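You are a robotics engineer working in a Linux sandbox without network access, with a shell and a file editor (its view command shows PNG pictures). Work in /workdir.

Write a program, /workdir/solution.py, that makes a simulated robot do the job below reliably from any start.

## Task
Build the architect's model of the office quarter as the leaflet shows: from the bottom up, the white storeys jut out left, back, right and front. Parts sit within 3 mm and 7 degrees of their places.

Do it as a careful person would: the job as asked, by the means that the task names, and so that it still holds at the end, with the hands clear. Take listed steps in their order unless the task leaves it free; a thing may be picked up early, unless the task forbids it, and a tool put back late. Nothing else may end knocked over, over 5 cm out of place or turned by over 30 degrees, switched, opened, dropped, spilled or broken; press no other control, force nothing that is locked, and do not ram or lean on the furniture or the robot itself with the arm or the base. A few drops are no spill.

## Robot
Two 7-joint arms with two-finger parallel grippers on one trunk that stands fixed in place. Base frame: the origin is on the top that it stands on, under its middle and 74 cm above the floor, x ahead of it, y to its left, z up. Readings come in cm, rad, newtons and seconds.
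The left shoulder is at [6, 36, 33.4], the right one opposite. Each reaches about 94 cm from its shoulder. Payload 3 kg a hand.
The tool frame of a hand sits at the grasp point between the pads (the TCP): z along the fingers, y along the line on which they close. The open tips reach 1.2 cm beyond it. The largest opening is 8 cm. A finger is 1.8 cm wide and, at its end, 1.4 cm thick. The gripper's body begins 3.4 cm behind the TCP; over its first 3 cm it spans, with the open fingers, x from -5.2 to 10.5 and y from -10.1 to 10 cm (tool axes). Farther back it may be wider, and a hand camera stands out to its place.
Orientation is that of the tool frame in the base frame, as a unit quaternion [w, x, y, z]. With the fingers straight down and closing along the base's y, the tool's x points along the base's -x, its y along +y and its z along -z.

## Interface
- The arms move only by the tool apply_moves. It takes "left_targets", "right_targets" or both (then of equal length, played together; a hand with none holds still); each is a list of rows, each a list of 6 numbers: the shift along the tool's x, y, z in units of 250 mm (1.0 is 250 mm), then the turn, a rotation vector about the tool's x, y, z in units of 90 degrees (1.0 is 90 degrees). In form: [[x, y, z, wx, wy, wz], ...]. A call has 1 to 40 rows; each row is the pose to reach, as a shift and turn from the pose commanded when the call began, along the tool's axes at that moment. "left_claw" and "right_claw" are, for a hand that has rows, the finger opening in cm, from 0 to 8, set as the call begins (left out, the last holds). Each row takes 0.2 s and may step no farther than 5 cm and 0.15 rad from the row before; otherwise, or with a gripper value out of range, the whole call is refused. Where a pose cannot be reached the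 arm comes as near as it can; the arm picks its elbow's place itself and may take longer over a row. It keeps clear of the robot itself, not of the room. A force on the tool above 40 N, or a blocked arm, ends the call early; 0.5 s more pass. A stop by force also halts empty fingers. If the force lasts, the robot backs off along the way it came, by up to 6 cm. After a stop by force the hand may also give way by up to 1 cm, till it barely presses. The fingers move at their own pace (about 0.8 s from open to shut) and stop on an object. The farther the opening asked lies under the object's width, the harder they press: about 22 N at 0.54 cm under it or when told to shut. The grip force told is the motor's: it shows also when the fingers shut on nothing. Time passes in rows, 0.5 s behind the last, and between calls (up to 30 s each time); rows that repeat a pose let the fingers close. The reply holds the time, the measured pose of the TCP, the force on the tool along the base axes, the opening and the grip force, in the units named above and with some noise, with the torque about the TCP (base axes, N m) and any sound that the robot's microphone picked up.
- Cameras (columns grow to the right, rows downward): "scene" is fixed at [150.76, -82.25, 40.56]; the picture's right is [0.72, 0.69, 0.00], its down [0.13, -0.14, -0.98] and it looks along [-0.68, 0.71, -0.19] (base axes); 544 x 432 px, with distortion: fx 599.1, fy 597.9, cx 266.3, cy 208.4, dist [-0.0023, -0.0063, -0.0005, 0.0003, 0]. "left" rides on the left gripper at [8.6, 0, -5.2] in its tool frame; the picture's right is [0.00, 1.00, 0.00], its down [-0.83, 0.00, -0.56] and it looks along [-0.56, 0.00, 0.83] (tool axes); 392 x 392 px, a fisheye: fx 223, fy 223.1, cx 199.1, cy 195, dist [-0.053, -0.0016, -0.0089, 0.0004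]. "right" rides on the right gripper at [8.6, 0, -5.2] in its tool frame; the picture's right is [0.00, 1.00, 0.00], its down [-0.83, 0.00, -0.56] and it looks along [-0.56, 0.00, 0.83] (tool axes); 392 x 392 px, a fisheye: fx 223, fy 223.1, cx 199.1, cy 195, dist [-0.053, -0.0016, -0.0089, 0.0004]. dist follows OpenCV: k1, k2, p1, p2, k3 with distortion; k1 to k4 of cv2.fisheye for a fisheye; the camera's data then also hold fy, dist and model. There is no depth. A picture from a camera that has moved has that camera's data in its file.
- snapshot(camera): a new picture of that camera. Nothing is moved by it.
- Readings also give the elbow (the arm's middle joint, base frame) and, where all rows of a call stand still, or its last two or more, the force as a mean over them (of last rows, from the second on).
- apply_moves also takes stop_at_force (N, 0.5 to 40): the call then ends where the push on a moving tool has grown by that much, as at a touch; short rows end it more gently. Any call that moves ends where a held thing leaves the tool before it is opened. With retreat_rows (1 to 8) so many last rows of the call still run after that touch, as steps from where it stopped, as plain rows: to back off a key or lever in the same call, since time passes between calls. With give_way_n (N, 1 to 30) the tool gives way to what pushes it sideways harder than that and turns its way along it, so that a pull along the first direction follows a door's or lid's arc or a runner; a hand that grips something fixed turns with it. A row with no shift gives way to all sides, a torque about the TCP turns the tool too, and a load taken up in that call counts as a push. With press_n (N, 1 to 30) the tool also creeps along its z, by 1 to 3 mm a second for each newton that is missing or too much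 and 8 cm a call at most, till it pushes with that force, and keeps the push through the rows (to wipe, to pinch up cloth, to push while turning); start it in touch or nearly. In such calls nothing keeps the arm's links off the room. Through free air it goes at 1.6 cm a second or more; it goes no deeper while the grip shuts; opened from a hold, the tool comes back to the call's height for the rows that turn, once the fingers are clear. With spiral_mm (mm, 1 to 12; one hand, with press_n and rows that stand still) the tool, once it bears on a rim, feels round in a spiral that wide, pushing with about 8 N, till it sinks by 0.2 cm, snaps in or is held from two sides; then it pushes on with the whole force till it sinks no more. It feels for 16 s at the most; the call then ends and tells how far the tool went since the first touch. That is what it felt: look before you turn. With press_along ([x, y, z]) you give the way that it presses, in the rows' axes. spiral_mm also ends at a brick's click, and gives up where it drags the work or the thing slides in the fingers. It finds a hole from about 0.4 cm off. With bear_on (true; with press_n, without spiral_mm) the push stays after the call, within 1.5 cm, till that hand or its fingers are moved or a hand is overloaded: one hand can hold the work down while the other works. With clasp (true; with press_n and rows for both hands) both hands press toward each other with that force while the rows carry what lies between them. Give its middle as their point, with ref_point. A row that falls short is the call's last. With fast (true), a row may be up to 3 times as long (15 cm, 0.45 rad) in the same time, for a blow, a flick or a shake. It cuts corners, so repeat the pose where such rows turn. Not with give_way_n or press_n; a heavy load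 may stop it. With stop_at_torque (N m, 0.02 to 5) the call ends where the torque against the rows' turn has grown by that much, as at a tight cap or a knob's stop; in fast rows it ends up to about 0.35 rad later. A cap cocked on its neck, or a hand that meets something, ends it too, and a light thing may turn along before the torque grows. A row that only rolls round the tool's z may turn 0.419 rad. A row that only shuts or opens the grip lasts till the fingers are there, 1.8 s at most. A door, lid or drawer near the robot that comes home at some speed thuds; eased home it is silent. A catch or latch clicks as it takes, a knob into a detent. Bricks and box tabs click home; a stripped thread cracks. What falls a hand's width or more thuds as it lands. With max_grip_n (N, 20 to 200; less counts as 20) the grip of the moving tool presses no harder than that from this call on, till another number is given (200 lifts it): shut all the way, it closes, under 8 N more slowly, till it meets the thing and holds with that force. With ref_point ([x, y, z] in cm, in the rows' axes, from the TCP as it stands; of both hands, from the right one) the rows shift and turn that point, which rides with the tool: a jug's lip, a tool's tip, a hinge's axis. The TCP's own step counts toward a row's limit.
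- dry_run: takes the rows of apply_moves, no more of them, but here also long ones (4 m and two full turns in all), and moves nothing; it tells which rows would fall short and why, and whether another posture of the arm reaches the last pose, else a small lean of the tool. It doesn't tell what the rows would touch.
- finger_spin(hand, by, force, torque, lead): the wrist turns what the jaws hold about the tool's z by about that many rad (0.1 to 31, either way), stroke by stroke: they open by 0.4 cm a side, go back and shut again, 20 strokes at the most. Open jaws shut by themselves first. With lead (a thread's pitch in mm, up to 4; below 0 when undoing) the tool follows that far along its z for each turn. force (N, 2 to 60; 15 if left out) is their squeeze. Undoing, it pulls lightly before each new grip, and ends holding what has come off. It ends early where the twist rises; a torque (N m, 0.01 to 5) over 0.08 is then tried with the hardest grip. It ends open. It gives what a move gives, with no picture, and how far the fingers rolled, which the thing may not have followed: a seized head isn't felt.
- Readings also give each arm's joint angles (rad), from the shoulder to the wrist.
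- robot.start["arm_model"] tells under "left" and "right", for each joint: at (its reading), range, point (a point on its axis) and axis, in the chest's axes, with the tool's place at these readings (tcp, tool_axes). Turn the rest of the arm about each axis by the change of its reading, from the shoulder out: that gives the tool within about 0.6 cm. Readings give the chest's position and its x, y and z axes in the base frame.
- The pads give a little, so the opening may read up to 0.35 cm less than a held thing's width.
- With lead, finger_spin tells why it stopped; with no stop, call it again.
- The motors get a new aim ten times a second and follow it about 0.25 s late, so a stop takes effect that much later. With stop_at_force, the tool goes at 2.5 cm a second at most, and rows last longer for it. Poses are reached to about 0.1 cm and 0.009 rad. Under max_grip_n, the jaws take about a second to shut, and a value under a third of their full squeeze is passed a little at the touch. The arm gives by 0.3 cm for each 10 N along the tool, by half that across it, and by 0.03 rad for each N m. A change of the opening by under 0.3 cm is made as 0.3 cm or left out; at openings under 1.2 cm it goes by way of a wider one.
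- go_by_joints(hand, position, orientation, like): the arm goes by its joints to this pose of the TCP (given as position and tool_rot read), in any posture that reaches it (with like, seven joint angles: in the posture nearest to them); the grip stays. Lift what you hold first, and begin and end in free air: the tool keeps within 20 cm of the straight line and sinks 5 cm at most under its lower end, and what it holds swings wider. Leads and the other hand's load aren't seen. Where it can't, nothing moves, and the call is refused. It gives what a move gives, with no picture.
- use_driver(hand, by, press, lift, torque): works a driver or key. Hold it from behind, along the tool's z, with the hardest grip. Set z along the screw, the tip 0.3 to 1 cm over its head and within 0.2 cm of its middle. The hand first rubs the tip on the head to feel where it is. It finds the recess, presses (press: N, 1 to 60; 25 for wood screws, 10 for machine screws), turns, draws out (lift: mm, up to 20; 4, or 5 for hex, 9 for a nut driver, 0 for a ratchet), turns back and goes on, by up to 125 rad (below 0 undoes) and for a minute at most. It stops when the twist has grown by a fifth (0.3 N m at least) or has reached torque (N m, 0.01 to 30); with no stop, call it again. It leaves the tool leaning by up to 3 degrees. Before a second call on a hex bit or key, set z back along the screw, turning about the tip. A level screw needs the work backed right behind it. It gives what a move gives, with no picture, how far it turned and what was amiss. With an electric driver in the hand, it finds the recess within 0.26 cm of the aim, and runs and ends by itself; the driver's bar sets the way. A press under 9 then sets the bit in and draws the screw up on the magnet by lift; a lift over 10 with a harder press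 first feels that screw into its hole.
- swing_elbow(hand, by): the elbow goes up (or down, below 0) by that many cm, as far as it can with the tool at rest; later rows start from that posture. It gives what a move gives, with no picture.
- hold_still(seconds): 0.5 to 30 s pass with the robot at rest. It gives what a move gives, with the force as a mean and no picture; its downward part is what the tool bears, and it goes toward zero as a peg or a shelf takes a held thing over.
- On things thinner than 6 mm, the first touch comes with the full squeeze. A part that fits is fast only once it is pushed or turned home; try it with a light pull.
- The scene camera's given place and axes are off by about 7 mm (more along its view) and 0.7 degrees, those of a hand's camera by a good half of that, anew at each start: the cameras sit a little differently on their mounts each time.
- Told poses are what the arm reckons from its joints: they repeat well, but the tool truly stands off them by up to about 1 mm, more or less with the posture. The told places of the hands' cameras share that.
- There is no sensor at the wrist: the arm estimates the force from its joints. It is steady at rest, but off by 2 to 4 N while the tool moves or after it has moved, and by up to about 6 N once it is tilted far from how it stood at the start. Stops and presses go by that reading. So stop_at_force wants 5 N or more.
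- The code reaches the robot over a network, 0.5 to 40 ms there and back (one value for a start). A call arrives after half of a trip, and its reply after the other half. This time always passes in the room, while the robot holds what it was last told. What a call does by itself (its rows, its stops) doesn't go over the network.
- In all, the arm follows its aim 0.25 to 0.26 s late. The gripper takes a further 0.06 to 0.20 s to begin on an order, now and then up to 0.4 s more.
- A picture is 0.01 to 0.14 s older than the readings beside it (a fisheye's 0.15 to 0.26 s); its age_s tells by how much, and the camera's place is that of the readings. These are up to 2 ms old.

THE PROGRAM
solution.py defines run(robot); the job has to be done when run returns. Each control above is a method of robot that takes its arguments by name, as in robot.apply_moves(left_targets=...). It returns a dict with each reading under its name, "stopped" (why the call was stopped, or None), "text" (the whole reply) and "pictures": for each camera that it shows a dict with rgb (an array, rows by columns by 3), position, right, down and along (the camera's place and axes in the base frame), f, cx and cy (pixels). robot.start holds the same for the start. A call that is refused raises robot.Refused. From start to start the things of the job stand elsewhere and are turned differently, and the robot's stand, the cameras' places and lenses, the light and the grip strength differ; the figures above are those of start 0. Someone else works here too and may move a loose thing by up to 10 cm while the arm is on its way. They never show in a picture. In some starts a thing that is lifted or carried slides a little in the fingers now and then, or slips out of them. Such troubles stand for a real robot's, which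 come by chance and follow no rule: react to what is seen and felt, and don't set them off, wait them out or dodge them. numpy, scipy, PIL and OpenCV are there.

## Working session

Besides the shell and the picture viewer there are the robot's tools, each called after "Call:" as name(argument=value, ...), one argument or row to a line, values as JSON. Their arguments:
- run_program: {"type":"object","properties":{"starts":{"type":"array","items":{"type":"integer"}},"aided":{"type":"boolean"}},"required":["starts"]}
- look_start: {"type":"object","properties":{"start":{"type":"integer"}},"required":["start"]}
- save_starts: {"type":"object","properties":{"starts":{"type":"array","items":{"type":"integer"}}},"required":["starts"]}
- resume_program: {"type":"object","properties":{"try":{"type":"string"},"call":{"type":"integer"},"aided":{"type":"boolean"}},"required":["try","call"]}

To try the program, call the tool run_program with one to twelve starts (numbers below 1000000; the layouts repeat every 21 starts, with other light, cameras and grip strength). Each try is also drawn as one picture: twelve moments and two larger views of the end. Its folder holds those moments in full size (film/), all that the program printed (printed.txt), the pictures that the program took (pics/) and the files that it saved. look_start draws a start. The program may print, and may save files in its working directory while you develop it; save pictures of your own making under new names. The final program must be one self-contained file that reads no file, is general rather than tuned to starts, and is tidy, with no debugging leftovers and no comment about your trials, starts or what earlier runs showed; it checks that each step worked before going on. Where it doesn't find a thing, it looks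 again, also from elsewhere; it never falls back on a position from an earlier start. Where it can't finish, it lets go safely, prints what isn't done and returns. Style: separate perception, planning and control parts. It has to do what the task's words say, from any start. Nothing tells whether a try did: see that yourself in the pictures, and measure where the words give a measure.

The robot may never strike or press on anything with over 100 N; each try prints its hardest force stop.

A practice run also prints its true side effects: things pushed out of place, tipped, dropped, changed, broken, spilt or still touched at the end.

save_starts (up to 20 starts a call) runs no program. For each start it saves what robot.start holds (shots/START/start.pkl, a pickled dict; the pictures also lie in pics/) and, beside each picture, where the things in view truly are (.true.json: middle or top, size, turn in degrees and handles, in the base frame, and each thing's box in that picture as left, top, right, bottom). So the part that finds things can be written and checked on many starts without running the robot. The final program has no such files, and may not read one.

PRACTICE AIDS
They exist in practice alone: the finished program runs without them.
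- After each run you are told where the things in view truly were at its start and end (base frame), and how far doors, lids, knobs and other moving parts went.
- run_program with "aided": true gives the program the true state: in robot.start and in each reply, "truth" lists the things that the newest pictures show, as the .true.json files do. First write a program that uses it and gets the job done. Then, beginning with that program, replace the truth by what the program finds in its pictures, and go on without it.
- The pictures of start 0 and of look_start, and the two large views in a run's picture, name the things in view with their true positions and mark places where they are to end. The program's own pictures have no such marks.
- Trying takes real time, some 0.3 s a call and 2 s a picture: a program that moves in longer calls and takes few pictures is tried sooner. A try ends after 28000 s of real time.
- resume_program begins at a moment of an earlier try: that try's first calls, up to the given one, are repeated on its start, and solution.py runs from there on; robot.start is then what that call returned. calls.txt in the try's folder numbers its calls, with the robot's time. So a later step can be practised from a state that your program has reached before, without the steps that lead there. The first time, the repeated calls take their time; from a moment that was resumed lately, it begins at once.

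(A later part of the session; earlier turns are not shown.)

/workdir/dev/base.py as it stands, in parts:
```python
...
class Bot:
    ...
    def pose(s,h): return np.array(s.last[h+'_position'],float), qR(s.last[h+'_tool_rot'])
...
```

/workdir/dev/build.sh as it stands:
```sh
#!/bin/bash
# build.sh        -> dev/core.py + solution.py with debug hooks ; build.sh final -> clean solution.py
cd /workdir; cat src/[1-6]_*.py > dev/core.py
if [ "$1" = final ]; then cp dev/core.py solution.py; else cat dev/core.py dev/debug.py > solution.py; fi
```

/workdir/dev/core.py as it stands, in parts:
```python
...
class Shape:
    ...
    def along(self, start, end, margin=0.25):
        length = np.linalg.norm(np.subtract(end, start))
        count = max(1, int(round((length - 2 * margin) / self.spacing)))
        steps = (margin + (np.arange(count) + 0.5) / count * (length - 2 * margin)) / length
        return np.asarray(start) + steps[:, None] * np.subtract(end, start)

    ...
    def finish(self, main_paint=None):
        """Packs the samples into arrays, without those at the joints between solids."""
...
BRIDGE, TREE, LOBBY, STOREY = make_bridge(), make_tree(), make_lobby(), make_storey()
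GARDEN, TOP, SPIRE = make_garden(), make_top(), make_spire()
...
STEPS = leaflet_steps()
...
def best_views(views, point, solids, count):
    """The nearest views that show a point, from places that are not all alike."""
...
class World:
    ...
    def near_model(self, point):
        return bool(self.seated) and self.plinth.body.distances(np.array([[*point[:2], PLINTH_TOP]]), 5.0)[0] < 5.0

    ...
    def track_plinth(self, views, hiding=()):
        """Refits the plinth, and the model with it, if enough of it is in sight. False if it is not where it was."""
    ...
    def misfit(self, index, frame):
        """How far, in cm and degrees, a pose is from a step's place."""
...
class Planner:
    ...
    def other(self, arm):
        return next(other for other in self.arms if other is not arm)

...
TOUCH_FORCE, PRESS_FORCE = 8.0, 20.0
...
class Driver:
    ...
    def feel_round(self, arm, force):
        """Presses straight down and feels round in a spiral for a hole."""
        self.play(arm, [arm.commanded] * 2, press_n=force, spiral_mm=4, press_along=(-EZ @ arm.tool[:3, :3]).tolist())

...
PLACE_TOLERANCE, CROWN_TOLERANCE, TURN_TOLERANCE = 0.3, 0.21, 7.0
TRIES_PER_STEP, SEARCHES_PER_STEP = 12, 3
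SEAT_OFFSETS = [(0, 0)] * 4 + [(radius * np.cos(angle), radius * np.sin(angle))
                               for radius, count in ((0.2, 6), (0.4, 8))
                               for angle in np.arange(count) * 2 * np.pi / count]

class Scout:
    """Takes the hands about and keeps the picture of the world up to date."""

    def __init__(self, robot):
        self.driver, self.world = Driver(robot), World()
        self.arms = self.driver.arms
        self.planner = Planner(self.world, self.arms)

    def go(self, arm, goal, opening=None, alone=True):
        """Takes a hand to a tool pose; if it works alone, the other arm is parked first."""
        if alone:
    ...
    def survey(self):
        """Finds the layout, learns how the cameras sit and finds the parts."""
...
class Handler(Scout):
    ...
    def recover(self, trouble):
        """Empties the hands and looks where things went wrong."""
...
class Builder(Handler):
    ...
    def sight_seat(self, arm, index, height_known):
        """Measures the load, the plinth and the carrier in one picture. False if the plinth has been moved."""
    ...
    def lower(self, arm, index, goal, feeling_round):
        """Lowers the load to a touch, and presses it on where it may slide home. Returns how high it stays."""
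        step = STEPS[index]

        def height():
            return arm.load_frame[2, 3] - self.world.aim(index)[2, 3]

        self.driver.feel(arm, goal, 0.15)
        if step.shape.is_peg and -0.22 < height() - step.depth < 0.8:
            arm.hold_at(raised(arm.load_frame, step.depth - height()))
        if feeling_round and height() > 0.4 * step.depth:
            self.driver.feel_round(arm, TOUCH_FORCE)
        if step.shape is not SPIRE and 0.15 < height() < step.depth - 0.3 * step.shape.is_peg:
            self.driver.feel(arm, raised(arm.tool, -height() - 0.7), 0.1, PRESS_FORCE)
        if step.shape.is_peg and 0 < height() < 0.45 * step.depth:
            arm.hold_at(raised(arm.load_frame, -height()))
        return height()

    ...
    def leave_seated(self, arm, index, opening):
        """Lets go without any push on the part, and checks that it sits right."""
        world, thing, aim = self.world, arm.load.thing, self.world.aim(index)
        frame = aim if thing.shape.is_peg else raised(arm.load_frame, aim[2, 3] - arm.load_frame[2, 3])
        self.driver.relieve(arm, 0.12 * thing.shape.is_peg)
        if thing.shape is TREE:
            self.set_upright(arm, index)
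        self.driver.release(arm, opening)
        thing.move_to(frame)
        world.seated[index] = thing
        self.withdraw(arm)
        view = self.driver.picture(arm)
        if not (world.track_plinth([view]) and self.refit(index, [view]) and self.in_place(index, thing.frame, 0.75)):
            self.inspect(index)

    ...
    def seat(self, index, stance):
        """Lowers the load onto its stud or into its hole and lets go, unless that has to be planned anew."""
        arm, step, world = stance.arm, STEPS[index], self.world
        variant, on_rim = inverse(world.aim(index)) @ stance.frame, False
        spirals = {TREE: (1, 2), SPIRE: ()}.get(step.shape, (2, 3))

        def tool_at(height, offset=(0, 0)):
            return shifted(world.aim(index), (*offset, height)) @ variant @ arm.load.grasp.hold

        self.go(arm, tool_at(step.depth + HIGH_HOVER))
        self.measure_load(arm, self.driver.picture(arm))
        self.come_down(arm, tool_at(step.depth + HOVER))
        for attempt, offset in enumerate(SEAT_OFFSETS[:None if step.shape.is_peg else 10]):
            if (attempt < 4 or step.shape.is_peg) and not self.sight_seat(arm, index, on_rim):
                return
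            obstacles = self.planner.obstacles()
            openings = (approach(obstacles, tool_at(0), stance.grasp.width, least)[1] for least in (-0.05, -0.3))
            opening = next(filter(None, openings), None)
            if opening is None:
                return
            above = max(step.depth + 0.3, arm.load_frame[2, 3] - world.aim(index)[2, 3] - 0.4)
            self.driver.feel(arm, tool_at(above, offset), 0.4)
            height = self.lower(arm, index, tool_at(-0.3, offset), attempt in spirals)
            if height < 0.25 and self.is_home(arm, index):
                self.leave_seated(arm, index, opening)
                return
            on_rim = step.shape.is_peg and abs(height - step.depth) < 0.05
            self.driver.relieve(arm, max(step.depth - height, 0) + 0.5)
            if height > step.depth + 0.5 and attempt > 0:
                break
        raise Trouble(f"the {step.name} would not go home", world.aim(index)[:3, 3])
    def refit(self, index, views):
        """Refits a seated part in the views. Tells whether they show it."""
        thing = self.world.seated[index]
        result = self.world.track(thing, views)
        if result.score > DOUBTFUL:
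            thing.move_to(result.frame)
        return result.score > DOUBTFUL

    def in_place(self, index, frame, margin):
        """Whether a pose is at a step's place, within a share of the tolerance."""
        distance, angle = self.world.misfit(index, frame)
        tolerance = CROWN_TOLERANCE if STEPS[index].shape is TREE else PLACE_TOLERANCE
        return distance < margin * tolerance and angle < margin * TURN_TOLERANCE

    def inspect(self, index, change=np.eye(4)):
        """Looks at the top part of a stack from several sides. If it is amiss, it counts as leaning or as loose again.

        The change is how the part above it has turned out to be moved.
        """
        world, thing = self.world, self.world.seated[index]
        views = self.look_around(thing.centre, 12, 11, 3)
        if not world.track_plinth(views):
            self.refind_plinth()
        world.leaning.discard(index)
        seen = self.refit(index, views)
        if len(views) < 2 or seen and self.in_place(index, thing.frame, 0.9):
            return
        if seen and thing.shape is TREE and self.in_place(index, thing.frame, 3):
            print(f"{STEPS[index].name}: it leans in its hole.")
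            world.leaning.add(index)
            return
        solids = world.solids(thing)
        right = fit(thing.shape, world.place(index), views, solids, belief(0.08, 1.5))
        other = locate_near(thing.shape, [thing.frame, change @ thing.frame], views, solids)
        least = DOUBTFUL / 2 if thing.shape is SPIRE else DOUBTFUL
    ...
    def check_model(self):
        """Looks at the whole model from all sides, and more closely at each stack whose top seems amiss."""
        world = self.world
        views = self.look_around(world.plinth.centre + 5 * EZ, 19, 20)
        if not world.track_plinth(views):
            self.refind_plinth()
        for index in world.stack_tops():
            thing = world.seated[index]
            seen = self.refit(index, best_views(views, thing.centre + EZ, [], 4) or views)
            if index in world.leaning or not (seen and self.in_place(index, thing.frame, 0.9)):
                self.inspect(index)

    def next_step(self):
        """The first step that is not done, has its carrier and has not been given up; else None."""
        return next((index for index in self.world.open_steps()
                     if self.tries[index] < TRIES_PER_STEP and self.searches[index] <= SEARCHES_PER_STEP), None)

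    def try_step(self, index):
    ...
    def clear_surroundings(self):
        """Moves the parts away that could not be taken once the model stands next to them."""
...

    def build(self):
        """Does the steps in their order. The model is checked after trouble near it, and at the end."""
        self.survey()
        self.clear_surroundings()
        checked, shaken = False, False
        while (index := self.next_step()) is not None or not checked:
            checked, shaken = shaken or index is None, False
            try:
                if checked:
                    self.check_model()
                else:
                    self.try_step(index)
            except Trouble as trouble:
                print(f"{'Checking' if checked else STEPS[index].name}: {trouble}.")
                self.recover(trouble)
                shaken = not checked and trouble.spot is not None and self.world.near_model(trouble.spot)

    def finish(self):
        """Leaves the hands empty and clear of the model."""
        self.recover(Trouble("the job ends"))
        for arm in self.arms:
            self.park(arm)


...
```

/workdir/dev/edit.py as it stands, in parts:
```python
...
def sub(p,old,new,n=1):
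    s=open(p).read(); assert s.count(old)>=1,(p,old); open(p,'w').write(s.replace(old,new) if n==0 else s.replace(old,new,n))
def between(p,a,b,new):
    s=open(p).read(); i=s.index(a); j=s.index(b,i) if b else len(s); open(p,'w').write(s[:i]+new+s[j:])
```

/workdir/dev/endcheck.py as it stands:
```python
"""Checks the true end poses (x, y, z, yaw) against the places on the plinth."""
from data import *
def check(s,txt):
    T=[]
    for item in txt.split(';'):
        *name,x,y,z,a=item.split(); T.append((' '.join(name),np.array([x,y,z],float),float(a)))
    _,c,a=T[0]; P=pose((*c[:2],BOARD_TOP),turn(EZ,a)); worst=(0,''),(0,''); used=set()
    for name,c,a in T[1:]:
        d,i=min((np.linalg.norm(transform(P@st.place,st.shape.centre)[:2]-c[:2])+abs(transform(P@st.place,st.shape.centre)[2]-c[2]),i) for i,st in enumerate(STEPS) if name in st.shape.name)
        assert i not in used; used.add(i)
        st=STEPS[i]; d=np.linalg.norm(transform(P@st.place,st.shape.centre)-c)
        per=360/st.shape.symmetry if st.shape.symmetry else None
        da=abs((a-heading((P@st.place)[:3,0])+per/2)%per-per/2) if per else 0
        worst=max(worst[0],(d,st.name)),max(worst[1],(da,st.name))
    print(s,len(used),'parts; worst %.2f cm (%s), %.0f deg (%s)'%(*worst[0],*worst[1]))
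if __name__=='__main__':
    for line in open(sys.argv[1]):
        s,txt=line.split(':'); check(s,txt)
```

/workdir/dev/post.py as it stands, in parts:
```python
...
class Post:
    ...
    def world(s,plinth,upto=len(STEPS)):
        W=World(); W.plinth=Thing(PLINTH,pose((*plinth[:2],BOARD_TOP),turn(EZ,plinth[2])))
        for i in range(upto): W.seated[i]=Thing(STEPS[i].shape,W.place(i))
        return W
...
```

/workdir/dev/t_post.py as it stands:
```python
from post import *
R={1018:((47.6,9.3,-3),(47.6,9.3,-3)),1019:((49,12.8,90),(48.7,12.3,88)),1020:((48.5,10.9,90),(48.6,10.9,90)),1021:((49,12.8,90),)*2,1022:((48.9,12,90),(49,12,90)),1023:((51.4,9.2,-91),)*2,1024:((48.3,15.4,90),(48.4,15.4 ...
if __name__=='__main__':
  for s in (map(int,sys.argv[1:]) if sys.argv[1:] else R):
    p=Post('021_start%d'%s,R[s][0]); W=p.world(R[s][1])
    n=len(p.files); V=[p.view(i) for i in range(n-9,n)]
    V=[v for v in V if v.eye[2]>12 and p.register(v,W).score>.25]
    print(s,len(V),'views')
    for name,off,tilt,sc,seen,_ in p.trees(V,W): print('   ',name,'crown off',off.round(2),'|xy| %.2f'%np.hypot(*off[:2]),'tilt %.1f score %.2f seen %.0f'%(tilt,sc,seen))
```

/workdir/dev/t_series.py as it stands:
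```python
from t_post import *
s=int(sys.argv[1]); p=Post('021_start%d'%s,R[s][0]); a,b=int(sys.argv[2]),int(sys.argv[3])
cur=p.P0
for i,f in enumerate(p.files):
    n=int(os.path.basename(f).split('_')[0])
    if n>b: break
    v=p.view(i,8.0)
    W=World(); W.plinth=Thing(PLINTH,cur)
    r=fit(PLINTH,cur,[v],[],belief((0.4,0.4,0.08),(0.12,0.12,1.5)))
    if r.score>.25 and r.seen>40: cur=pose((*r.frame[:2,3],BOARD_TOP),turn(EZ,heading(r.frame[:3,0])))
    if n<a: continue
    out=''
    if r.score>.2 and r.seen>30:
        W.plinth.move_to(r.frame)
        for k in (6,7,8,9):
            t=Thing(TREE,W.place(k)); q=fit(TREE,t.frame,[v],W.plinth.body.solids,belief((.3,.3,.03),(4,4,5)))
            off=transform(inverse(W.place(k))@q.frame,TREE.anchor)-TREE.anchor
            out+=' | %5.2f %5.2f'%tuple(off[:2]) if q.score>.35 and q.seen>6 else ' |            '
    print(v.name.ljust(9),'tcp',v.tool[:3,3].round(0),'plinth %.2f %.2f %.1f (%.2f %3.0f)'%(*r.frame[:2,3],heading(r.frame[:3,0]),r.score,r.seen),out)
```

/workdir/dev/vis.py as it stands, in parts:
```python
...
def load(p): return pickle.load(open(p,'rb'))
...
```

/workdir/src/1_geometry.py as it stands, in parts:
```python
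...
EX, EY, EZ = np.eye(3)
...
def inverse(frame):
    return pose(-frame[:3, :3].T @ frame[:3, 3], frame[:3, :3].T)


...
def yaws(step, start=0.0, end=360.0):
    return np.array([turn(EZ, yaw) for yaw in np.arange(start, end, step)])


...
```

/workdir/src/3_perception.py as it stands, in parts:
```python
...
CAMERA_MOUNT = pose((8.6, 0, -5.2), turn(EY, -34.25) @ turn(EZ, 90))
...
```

View /tmp/a.png

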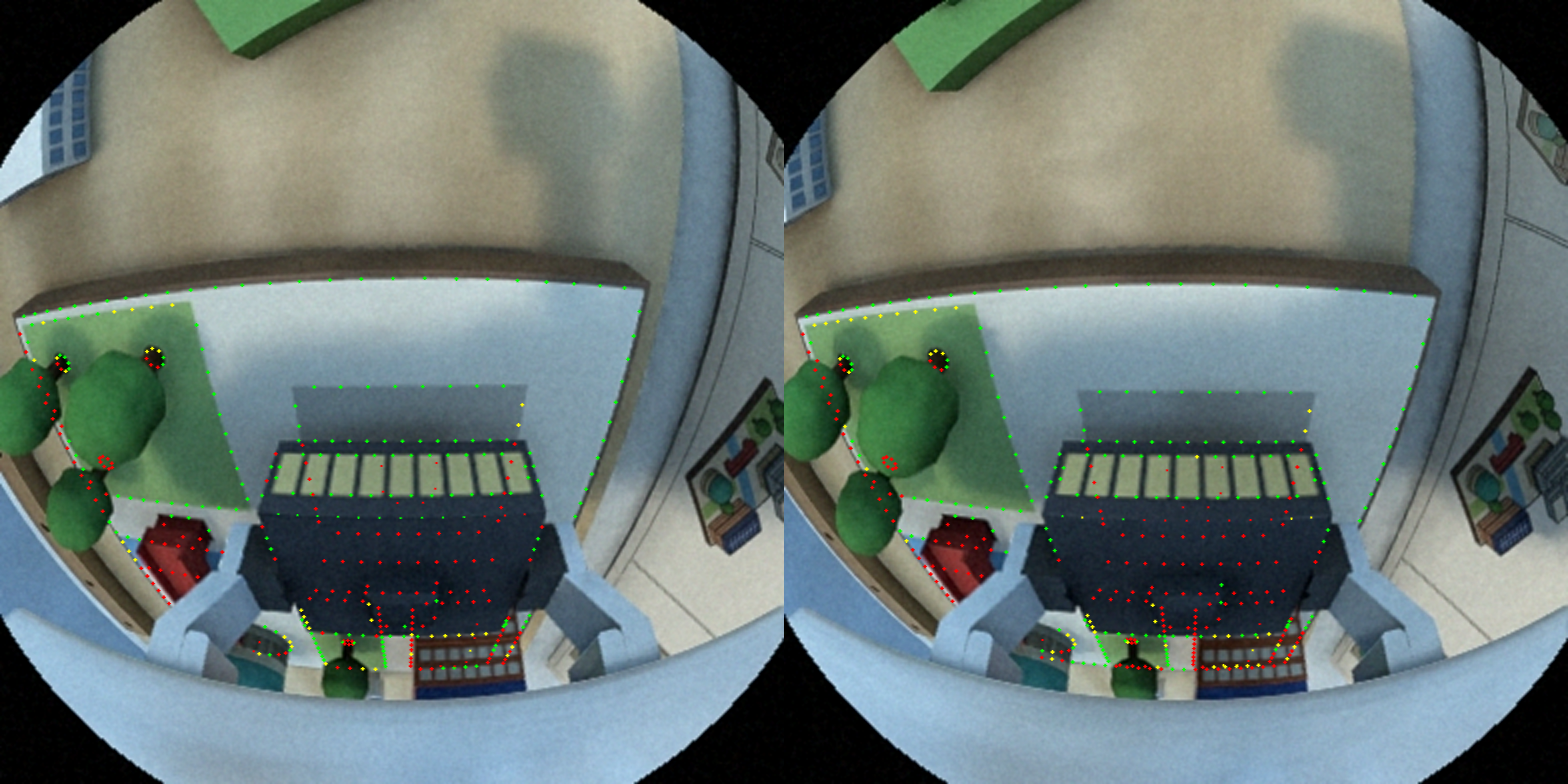

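```bash
cd /workdir/dev && python t_series.py 1025 696 900 | cut -c1-130; sed -n 300,328p ../src/6_job.py; cat edit.py ff.sh
```

```text
696_left  tcp [44.  7. 27.] plinth 47.87 12.39 85.5 (0.19 382) 
698_left  tcp [55. 19. 23.] plinth 47.87 12.47 85.6 (0.30 382)  |  0.26  0.12 |  0.07  0.25 |  0.12  0.20 |  0.03  0.23
700_left  tcp [42. 20. 23.] plinth 47.84 12.36 85.6 (0.21 380)  |             |             |             | -0.04  0.23
702_left  tcp [42.  5. 23.] plinth 47.91 12.34 85.6 (0.15 382) 
705_right tcp [55.  6. 23.] plinth 47.63 12.59 85.6 (0.27 382)  |  0.11  0.10 | -0.02  0.14 | -0.02  0.12 | -0.08  0.14
708_left  tcp [50. 21. 12.] plinth 47.88 12.44 85.5 (0.25 352)  |  0.32  0.23 |             |             |  0.04  0.22
711_right tcp [45. 21. 12.] plinth 47.85 12.34 85.7 (0.12 378) 
714_right tcp [49. 17. 15.] plinth 47.75 12.46 85.6 (0.24 319)  |  0.20  0.20 |             |             |  0.01  0.28
718_left  tcp [47.  8. 28.] plinth 47.93 12.53 85.6 (0.26 323)  |  0.11  0.13 |  0.09  0.22 |  0.09  0.20 |  0.07  0.21
720_left  tcp [41.  7. 28.] plinth 47.83 12.35 85.5 (0.19 382) 
723_right tcp [46.  5. 29.] plinth 47.67 12.60 85.7 (0.16 382) 
726_left  tcp [50. 21. 12.] plinth 47.93 12.43 85.6 (0.27 369)  |  0.28  0.24 |             |  0.07  0.22 | -0.01  0.28
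729_left  tcp [49. 20.  8.] plinth 47.89 12.41 85.6 (0.19 309) 
733_left  tcp [48. 20.  6.] plinth 47.91 12.40 85.6 (0.06 231) 
739_left  tcp [50. 20. 12.] plinth 47.92 12.42 85.7 (0.27 353)  |             |             |  0.07  0.22 |  0.00  0.29
741_left  tcp [54. 20. 23.] plinth 47.91 12.48 85.6 (0.30 382)  |  0.03 -0.01 |  0.07  0.25 |  0.13  0.19 | -0.02  0.23
743_left  tcp [42. 20. 23.] plinth 47.86 12.38 85.6 (0.22 380)  |  0.08  0.02 |             |             | -0.04  0.22
745_left  tcp [42.  5. 23.] plinth 47.90 12.37 85.6 (0.15 382) 
749_right tcp [56.  6. 23.] plinth 47.64 12.58 85.6 (0.27 382)  |  0.00  0.00 | -0.02  0.17 | -0.02  0.12 | -0.09  0.16
752_left  tcp [58.  2. 11.] plinth 47.86 12.51 85.6 (0.27 267)  |             |  0.03  0.29 |  0.06  0.22 | -0.03  0.25
754_left  tcp [50.  2. 24.] plinth 47.85 12.47 85.7 (0.16 382) 
758_right tcp [56. -0. 12.] plinth 47.65 12.59 85.7 (0.30 351)  |  0.04 -0.03 | -0.05  0.28 |  0.02  0.25 |  0.00  0.29
761_left  tcp [56.  3. 13.] plinth 47.85 12.51 85.7 (0.34 295)  |             |  0.08  0.26 |  0.06  0.24 |  0.06  0.20
763_left  tcp [45.  1. 18.] plinth 47.87 12.43 85.7 (0.12 372) 
767_right tcp [52.  0. 12.] plinth 47.62 12.61 85.8 (0.27 357)  |  0.02 -0.02 | -0.05  0.28 |  0.02  0.25 | -0.02  0.29
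770_left  tcp [57.  7. 12.] plinth 47.87 12.49 85.7 (0.23 328)  |  0.01  0.04 |  0.02  0.29 |  0.07  0.22 | -0.02  0.30
772_left  tcp [50.  6. 24.] plinth 47.84 12.46 85.6 (0.16 382) 
776_right tcp [58.  4. 12.] plinth 47.68 12.59 85.7 (0.30 375)  |  0.00 -0.00 | -0.04  0.25 |  0.01  0.22 | -0.04  0.30
778_right tcp [54.  2. 12.] plinth 47.67 12.55 85.6 (0.27 341)  |  0.02  0.03 | -0.03  0.19 |  0.03  0.19 | -0.05  0.28
782_right tcp [54.  2.  9.] plinth 47.66 12.53 85.6 (0.27 307)  |             |             |             |            
786_right tcp [54.  2.  6.] plinth 47.64 12.54 85.5 (0.19 171) 
792_right tcp [54.  2. 13.] plinth 47.63 12.52 85.5 (0.26 344)  | -0.00  0.02 | -0.23 -0.18 |  0.03  0.20 | -0.07  0.26
795_left  tcp [58.  2. 12.] plinth 47.81 12.49 85.5 (0.26 266)  |             | -0.21 -0.16 |  0.07  0.22 |            
797_left  tcp [50.  2. 24.] plinth 47.80 12.46 85.5 (0.16 383) 
801_right tcp [56. -0. 12.] plinth 47.62 12.57 85.5 (0.31 349)  |  0.01 -0.03 | -0.24 -0.13 |  0.03  0.23 | -0.02  0.29
803_right tcp [56.  0. 12.] plinth 47.61 12.58 85.5 (0.30 352)  |             | -0.22 -0.15 |  0.01  0.18 | -0.08  0.25
806_right tcp [55.  1.  8.] plinth 47.60 12.56 85.5 (0.24 292)  |             | -0.20 -0.15 |             |            
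810_right tcp [54.  2.  6.] plinth 47.59 12.60 85.4 (0.12 228) 
817_right tcp [55.  1. 13.] plinth 47.64 12.56 85.5 (0.29 354)  |             | -0.00 -0.09 |  0.04  0.23 | -0.06  0.28
819_right tcp [52.  2. 13.] plinth 47.65 12.55 85.6 (0.07 353) 
822_right tcp [51.  2.  9.] plinth 47.71 12.54 85.4 (0.10 300) 
826_right tcp [50.  2.  6.] plinth 47.72 12.55 85.5 (0.10 236) 
832_right tcp [53.  2. 12.] plinth 47.65 12.56 85.6 (0.10 376) 
835_right tcp [56.  5. 12.] plinth 47.62 12.55 85.5 (0.26 378)  |             | -0.02 -0.07 | -0.01 -0.01 | -0.05  0.27
838_right tcp [55.  5.  8.] plinth 47.60 12.52 85.5 (0.22 323)  |             | -0.02 -0.07 |             | -0.09  0.22
842_right tcp [54.  6.  6.] plinth 47.59 12.54 85.5 (0.15 271) 
849_right tcp [56.  4. 12.] plinth 47.60 12.53 85.5 (0.26 376)  |             | -0.03 -0.04 | -0.02 -0.00 | -0.08 -0.01
852_left  tcp [55. 19. 23.] plinth 47.85 12.48 85.5 (0.30 382)  |  0.05 -0.00 |  0.05 -0.08 |  0.05 -0.01 |  0.00 -0.02
854_left  tcp [41. 20. 23.] plinth 47.81 12.37 85.4 (0.22 380)  |  0.07  0.02 |             |             | -0.05  0.04
856_left  tcp [42.  3. 23.] plinth 47.85 12.37 85.5 (0.15 382) 
859_right tcp [55.  6. 24.] plinth 47.61 12.56 85.4 (0.27 382)  | -0.00  0.01 | -0.00 -0.10 | -0.03 -0.03 | -0.06 -0.07
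            try:
                self.empty_hands()
                while spots:
                    spot = spots.pop()
                    if spot is not None:
                        self.look_again(spot)
                return
            except Trouble as further:
                print(f"While recovering: {further}.")
                spots.append(further.spot)


class Builder(Handler):
    """Builds the model step by step, checking each."""

    def __init__(self, robot):
        super().__init__(robot)
        self.tries, self.searches = Counter(), Counter()

    def come_down(self, arm, goal):
        """Brings a load to a tool pose close by, and stays off anything that it touches sooner than thought."""
        tools = self.planner.route(arm, goal)
        if tools is None:
            raise NoWay(f"the {arm.side} hand has no clear way down")
        if self.driver.play(arm, tools + [goal] * 2, stop_at_force=TOUCH_FORCE):
            self.driver.relieve(arm, HOVER)

    def sight_seat(self, arm, index, height_known):
        """Measures the load, the plinth and the carrier in one picture. False if the plinth has been moved."""
K='/workdir/src/2_kit.py'; P='/workdir/src/4_planning.py'; J='/workdir/src/6_job.py'; V='/workdir/src/3_perception.py'; C='/workdir/src/5_control.py'; G='/workdir/src/1_geometry.py'; D='/workdir/dev/debug.py'
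def sub(p,old,new,n=1):
    s=open(p).read(); assert s.count(old)>=1,(p,old); open(p,'w').write(s.replace(old,new) if n==0 else s.replace(old,new,n))
def between(p,a,b,new):
    s=open(p).read(); i=s.index(a); j=s.index(b,i) if b else len(s); open(p,'w').write(s[:i]+new+s[j:])
#!/bin/bash
# ff.sh NAME... : fake runs, two at a time
cd /workdir; bash dev/build.sh; cd dev; export OMP_NUM_THREADS=1
printf '%s\n' "$@" | xargs -P2 -I{} sh -c 'n=$(echo {} | cut -d" " -f1); timeout 900 python3 fake.py {} > /tmp/out_$n.txt 2>&1'
for a in "$@"; do n=$(echo $a | cut -d" " -f1); cut -c1-170 /tmp/out_$n.txt | tail -n 12; done
```

```bash
cd /workdir/dev && cat > t_retry.py <<'E'
from post import *
for d in sorted(glob.glob('/workdir/runs/%s*'%sys.argv[1])):
    L=[l.split() for l in open(d+'/calls.txt')]
    snaps=[i for i,l in enumerate(L) if l[-1]=='snapshot']
    fs=[f for f in sorted(glob.glob(d+'/pics/*.png'),key=lambda f:int(os.path.basename(f).split('_')[0])) if not os.path.basename(f).startswith('000')]
    T=[]
    for f in fs:
        p=json.load(open(f[:-4]+'.json')); axes=Rotation.from_matrix(np.c_[p['right'],p['down'],p['along']]).as_matrix()
        T.append((pose(p['position'],axes)@inverse(CAMERA_MOUNT))[:3,3])
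    out=[]; i=0
    while i<len(T)-2:
        if np.linalg.norm((T[i+1]-T[i])[:2])<.6 and 1.9<T[i][2]-T[i+1][2]<2.9 and np.linalg.norm(T[i][:2]-(49,11))<16:
            j=i+2
            while j<len(T) and np.linalg.norm((T[j]-T[i+1])[:2])<2 and abs(T[j][2]-T[i+1][2]+.5)<.9: j+=1
            longest=max(float(L[k][1])-float(L[k-1][1]) for k in range(snaps[i+1]+1,snaps[min(j,len(T)-1)]))
            if j>i+2: out.append('%s:z%.0f+%d%s'%(os.path.basename(fs[i])[:3],T[i+1][2],j-i-2,'(%.0fs)'%longest if longest>5 else ''))
            else: out.append('.')
            i=j
        else: i+=1
    print(d[-4:],' '.join(out))
E
python t_retry.py 021; grep -n "HOVER" ../src/4_planning.py | head -3
```

```text
1018 . . . . . . . . 300:z8+1 . 364:z6+1 . . . . . . 492:z22+8
1019 119:z6+2(18s) . . . . . . . . . . . . . . . . .
1020 . . . . . . . 286:z8+1(6s) . . . . . . . . . .
1021 . . . . . . . 308:z8+1 . 393:z8+1 . . . . . . . .
1022 . . . . . . . 287:z8+1 . . . . . . . . . .
1023 . . . . . . . 249:z8+1(5s) 319:z8+1(5s) . . . . . . . . .
1024 . . . . . . . . . . . 402:z8+1 . . . . . .
1025 167:z6+2 . . . . . . . 434:z8+1 . 542:z6+3(14s) . . . . . . . .
1026 095:z6+1 . . . . . . . . 411:z8+1 436:z6+1 . . . . . . .
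1027 . . . . . . . . . . 409:z6+1 . . . . . . .
8:HOVER, HIGH_HOVER, LONGEST_SLIDE = 1.2, 3.5, 2.4
```

```bash
cd /workdir && grep -n "^def yaws" -A4 src/1_geometry.py && python - <<'E'
import sys; sys.path.insert(0,'dev')
from edit import *
between(J,"SEAT_OFFSETS = ","\n\nclass Scout",'''

def ring(radius, count):
    return [rotation[:2, 0] * radius for rotation in yaws(360 / count, 180 / count, 360)]


def seating_attempts(shape):
    """The offsets at which a part is tried on its seat in turn, and whether the hand then feels round in a spiral.

    Blocks come to the spiral late, as it may drag the plinth along.
    """
    straight, spiral = [((0, 0), False)], [((0, 0), True)]
    near, wide, wider = ([(offset, False) for offset in ring(*size)] for size in ((0.11, 4), (0.2, 6), (0.4, 8)))
    if shape is TREE:
        return straight + 2 * spiral + straight + wide + wider
    if shape is SPIRE:
        return 4 * straight + wide + wider
    return 2 * straight + near + 2 * spiral + wide
''')
sub(J,"""        self.tries, self.searches = Counter(), Counter()
""","""        self.tries, self.searches = Counter(), Counter()
        self.check_due = False
""")
sub(J,"""            self.driver.feel_round(arm, TOUCH_FORCE)
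""","""            self.check_due = True
            self.driver.feel_round(arm, TOUCH_FORCE)
""")
sub(J,"""        if not (world.track_plinth([view]) and self.refit(index, [view]) and self.in_place(index, thing.frame, 0.75)):
""","""        if not (world.track_plinth([view]) and self.plainly_in_place(index, [view], 0.75)):
""")
sub(J,"""        spirals = {TREE: (1, 2), SPIRE: ()}.get(step.shape, (2, 3))
""","")
sub(J,"""        for attempt, offset in enumerate(SEAT_OFFSETS[:None if step.shape.is_peg else 10]):
            if (attempt < 4 or step.shape.is_peg) and not self.sight_seat(arm, index, on_rim):
""","""        for attempt, (offset, feeling_round) in enumerate(seating_attempts(step.shape)):
            if not self.sight_seat(arm, index, on_rim):
""")
sub(J,"tool_at(-0.3, offset), attempt in spirals)","tool_at(-0.3, offset), feeling_round)")
between(J,"    def in_place(self","    def inspect(self",'''    def in_place(self, index, frame, margin):
        """Whether a pose is at a step's place, within a share of the tolerance. A tree's lean is told by its crown."""
        distance, angle = self.world.misfit(index, frame)
        if STEPS[index].shape is TREE:
            return distance < margin * CROWN_TOLERANCE and angle < max(margin, 1) * TURN_TOLERANCE
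        return distance < margin * PLACE_TOLERANCE and angle < margin * TURN_TOLERANCE

    def plainly_in_place(self, index, views, margin):
        """Whether views from afar leave no doubt about a seated part. They show only half of a tree's lean."""
        thing = self.world.seated[index]
        return self.refit(index, views) and self.in_place(index, thing.frame, 0.55 if thing.shape is TREE else margin)

''')
sub(J,"""        The change is how the part above it has turned out to be moved.
""","""        Trees are judged more strictly while no storey hems them in. The change is how the part above has been moved.
""")
sub(J,"""        if len(views) < 2 or seen and self.in_place(index, thing.frame, 0.9):
""","""        strict = thing.shape is TREE and not any(other.shape is STOREY for other in world.seated.values())
        if len(views) < 2 or seen and self.in_place(index, thing.frame, 0.7 if strict else 0.9):
""")
sub(J,"""            thing = world.seated[index]
            seen = self.refit(index, best_views(views, thing.centre + EZ, [], 4) or views)
            if index in world.leaning or not (seen and self.in_place(index, thing.frame, 0.9)):
""","""            best = best_views(views, world.seated[index].centre + EZ, [], 4) or views
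            if not self.plainly_in_place(index, best, 0.9) or index in world.leaning:
""")
between(J,"    def build(self):","    def finish(self):",'''    def ends_trees(self, index):
        """Whether a step was the last tree to be planted or straightened, with a step of another kind to come."""
        following = self.next_step()
        return STEPS[index].shape is TREE and following is not None and STEPS[following].shape is not TREE

    def build(self):
        """Does the steps in order. The model is checked when it may have been shaken, after the trees and last."""
        self.survey()
        self.clear_surroundings()
        checked = False
        while (index := self.next_step()) is not None or not checked:
            checked, self.check_due = self.check_due or index is None, False
            try:
                if checked:
                    self.check_model()
                else:
                    self.try_step(index)
                    self.check_due |= self.ends_trees(index)
            except Trouble as trouble:
                print(f"{'Checking' if checked else STEPS[index].name}: {trouble}.")
                self.recover(trouble)
                self.check_due |= not checked and trouble.spot is not None and self.world.near_model(trouble.spot)

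''')
E
bash dev/build.sh final; diff dev/solution_v20.py solution.py; awk 'length>120' solution.py; cd dev; python -c "
from core import *
for s in (TREE,SPIRE,LOBBY): print([(np.round(o,2).tolist(),f) for o,f in seating_attempts(s)])"; grep -n "def best_views" -A10 core.py
```

```text
92:def yaws(step, start=0.0, end=360.0):
93-    return np.array([turn(EZ, yaw) for yaw in np.arange(start, end, step)])
94-
95-
96-def grid(middle, reach, step):
2314,2316c2314,2331
< SEAT_OFFSETS = [(0, 0)] * 4 + [(radius * np.cos(angle), radius * np.sin(angle))
<                                for radius, count in ((0.2, 6), (0.4, 8))
<                                for angle in np.arange(count) * 2 * np.pi / count]
---
> 
> 
> def ring(radius, count):
>     return [rotation[:2, 0] * radius for rotation in yaws(360 / count, 180 / count, 360)]
> 
> 
> def seating_attempts(shape):
>     """The offsets at which a part is tried on its seat in turn, and whether the hand then feels round in a spiral.
> 
>     Blocks come to the spiral late, as it may drag the plinth along.
>     """
>     straight, spiral = [((0, 0), False)], [((0, 0), True)]
>     near, wide, wider = ([(offset, False) for offset in ring(*size)] for size in ((0.11, 4), (0.2, 6), (0.4, 8)))
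>     if shape is TREE:
>         return straight + 2 * spiral + straight + wide + wider
>     if shape is SPIRE:
>         return 4 * straight + wide + wider
>     return 2 * straight + near + 2 * spiral + wide
2622a2638
>         self.check_due = False
2662a2679
>             self.check_due = True
2724c2741
<         if not (world.track_plinth([view]) and self.refit(index, [view]) and self.in_place(index, thing.frame, 0.75)):
---
>         if not (world.track_plinth([view]) and self.plainly_in_place(index, [view], 0.75)):
2754d2770
<         spirals = {TREE: (1, 2), SPIRE: ()}.get(step.shape, (2, 3))
2762,2763c2778,2779
<         for attempt, offset in enumerate(SEAT_OFFSETS[:None if step.shape.is_peg else 10]):
<             if (attempt < 4 or step.shape.is_peg) and not self.sight_seat(arm, index, on_rim):
---
>         for attempt, (offset, feeling_round) in enumerate(seating_attempts(step.shape)):
>             if not self.sight_seat(arm, index, on_rim):
2772c2788
<             height = self.lower(arm, index, tool_at(-0.3, offset), attempt in spirals)
---
>             height = self.lower(arm, index, tool_at(-0.3, offset), feeling_round)
2791c2807
<         """Whether a pose is at a step's place, within a share of the tolerance."""
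---
>         """Whether a pose is at a step's place, within a share of the tolerance. A tree's lean is told by its crown."""
2793,2794c2809,2816
<         tolerance = CROWN_TOLERANCE if STEPS[index].shape is TREE else PLACE_TOLERANCE
<         return distance < margin * tolerance and angle < margin * TURN_TOLERANCE
---
>         if STEPS[index].shape is TREE:
>             return distance < margin * CROWN_TOLERANCE and angle < max(margin, 1) * TURN_TOLERANCE
>         return distance < margin * PLACE_TOLERANCE and angle < margin * TURN_TOLERANCE
> 
>     def plainly_in_place(self, index, views, margin):
>         """Whether views from afar leave no doubt about a seated part. They show only half of a tree's lean."""
>         thing = self.world.seated[index]
>         return self.refit(index, views) and self.in_place(index, thing.frame, 0.55 if thing.shape is TREE else margin)
2799c2821
<         The change is how the part above it has turned out to be moved.
---
>         Trees are judged more strictly while no storey hems them in. The change is how the part above has been moved.
2807c2829,2830
<         if len(views) < 2 or seen and self.in_place(index, thing.frame, 0.9):
---
>         strict = thing.shape is TREE and not any(other.shape is STOREY for other in world.seated.values())
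>         if len(views) < 2 or seen and self.in_place(index, thing.frame, 0.7 if strict else 0.9):
2866,2868c2889,2890
<             thing = world.seated[index]
<             seen = self.refit(index, best_views(views, thing.centre + EZ, [], 4) or views)
<             if index in world.leaning or not (seen and self.in_place(index, thing.frame, 0.9)):
---
>             best = best_views(views, world.seated[index].centre + EZ, [], 4) or views
>             if not self.plainly_in_place(index, best, 0.9) or index in world.leaning:
2899a2922,2926
>     def ends_trees(self, index):
>         """Whether a step was the last tree to be planted or straightened, with a step of another kind to come."""
>         following = self.next_step()
>         return STEPS[index].shape is TREE and following is not None and STEPS[following].shape is not TREE
> 
2901c2928
<         """Does the steps in their order. The model is checked after trouble near it, and at the end."""
---
>         """Does the steps in order. The model is checked when it may have been shaken, after the trees and last."""
2904c2931
<         checked, shaken = False, False
---
>         checked = False
2906c2933
<             checked, shaken = shaken or index is None, False
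---
>             checked, self.check_due = self.check_due or index is None, False
2911a2939
>                     self.check_due |= self.ends_trees(index)
2915c2943
<                 shaken = not checked and trouble.spot is not None and self.world.near_model(trouble.spot)
---
>                 self.check_due |= not checked and trouble.spot is not None and self.world.near_model(trouble.spot)
[([0, 0], False), ([0, 0], True), ([0, 0], True), ([0, 0], False), ([0.17, 0.1], False), ([0.0, 0.2], False), ([-0.17, 0.1], False), ([-0.17, -0.1], False), ([-0.0, -0.2], False), ([0.17, -0.1], False), ([0.37, 0.15], False), ([0.15, 0.37], False), ([-0.15, 0.37], False), ([-0.37, 0.15], False), ([-0.37, -0.15], False), ([-0.15, -0.37], False), ([0.15, -0.37], False), ([0.37, -0.15], False)]
[([0, 0], False), ([0, 0], False), ([0, 0], False), ([0, 0], False), ([0.17, 0.1], False), ([0.0, 0.2], False), ([-0.17, 0.1], False), ([-0.17, -0.1], False), ([-0.0, -0.2], False), ([0.17, -0.1], False), ([0.37, 0.15], False), ([0.15, 0.37], False), ([-0.15, 0.37], False), ([-0.37, 0.15], False), ([-0.37, -0.15], False), ([-0.15, -0.37], False), ([0.15, -0.37], False), ([0.37, -0.15], False)]
[([0, 0], False), ([0, 0], False), ([0.08, 0.08], False), ([-0.08, 0.08], False), ([-0.08, -0.08], False), ([0.08, -0.08], False), ([0, 0], True), ([0, 0], True), ([0.17, 0.1], False), ([0.0, 0.2], False), ([-0.17, 0.1], False), ([-0.17, -0.1], False), ([-0.0, -0.2], False), ([0.17, -0.1], False)]
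1036:def best_views(views, point, solids, count):
1037-    """The nearest views that show a point, from places that are not all alike."""
1038-    views = [view for view in views if view.covers(view.project(point), 25) and view.sees(point[None], solids)[0]]
1039-    chosen = []
1040-    while views and len(chosen) < count:
1041-        def cost(view):
1042-            ray = view.eye - point
1043-            alike = max([np.exp(-degrees_between(ray, other.eye - point) / 12) for other in chosen], default=0)
1044-            return np.linalg.norm(ray) * (1 + alike) / max(unit(ray)[2], 0.1)
1045-        chosen.append(min(views, key=cost))
1046-        views.remove(chosen[-1])
```

```bash
cd /workdir && cp solution.py dev/solution_v22.py
```

```text
(no output)
```

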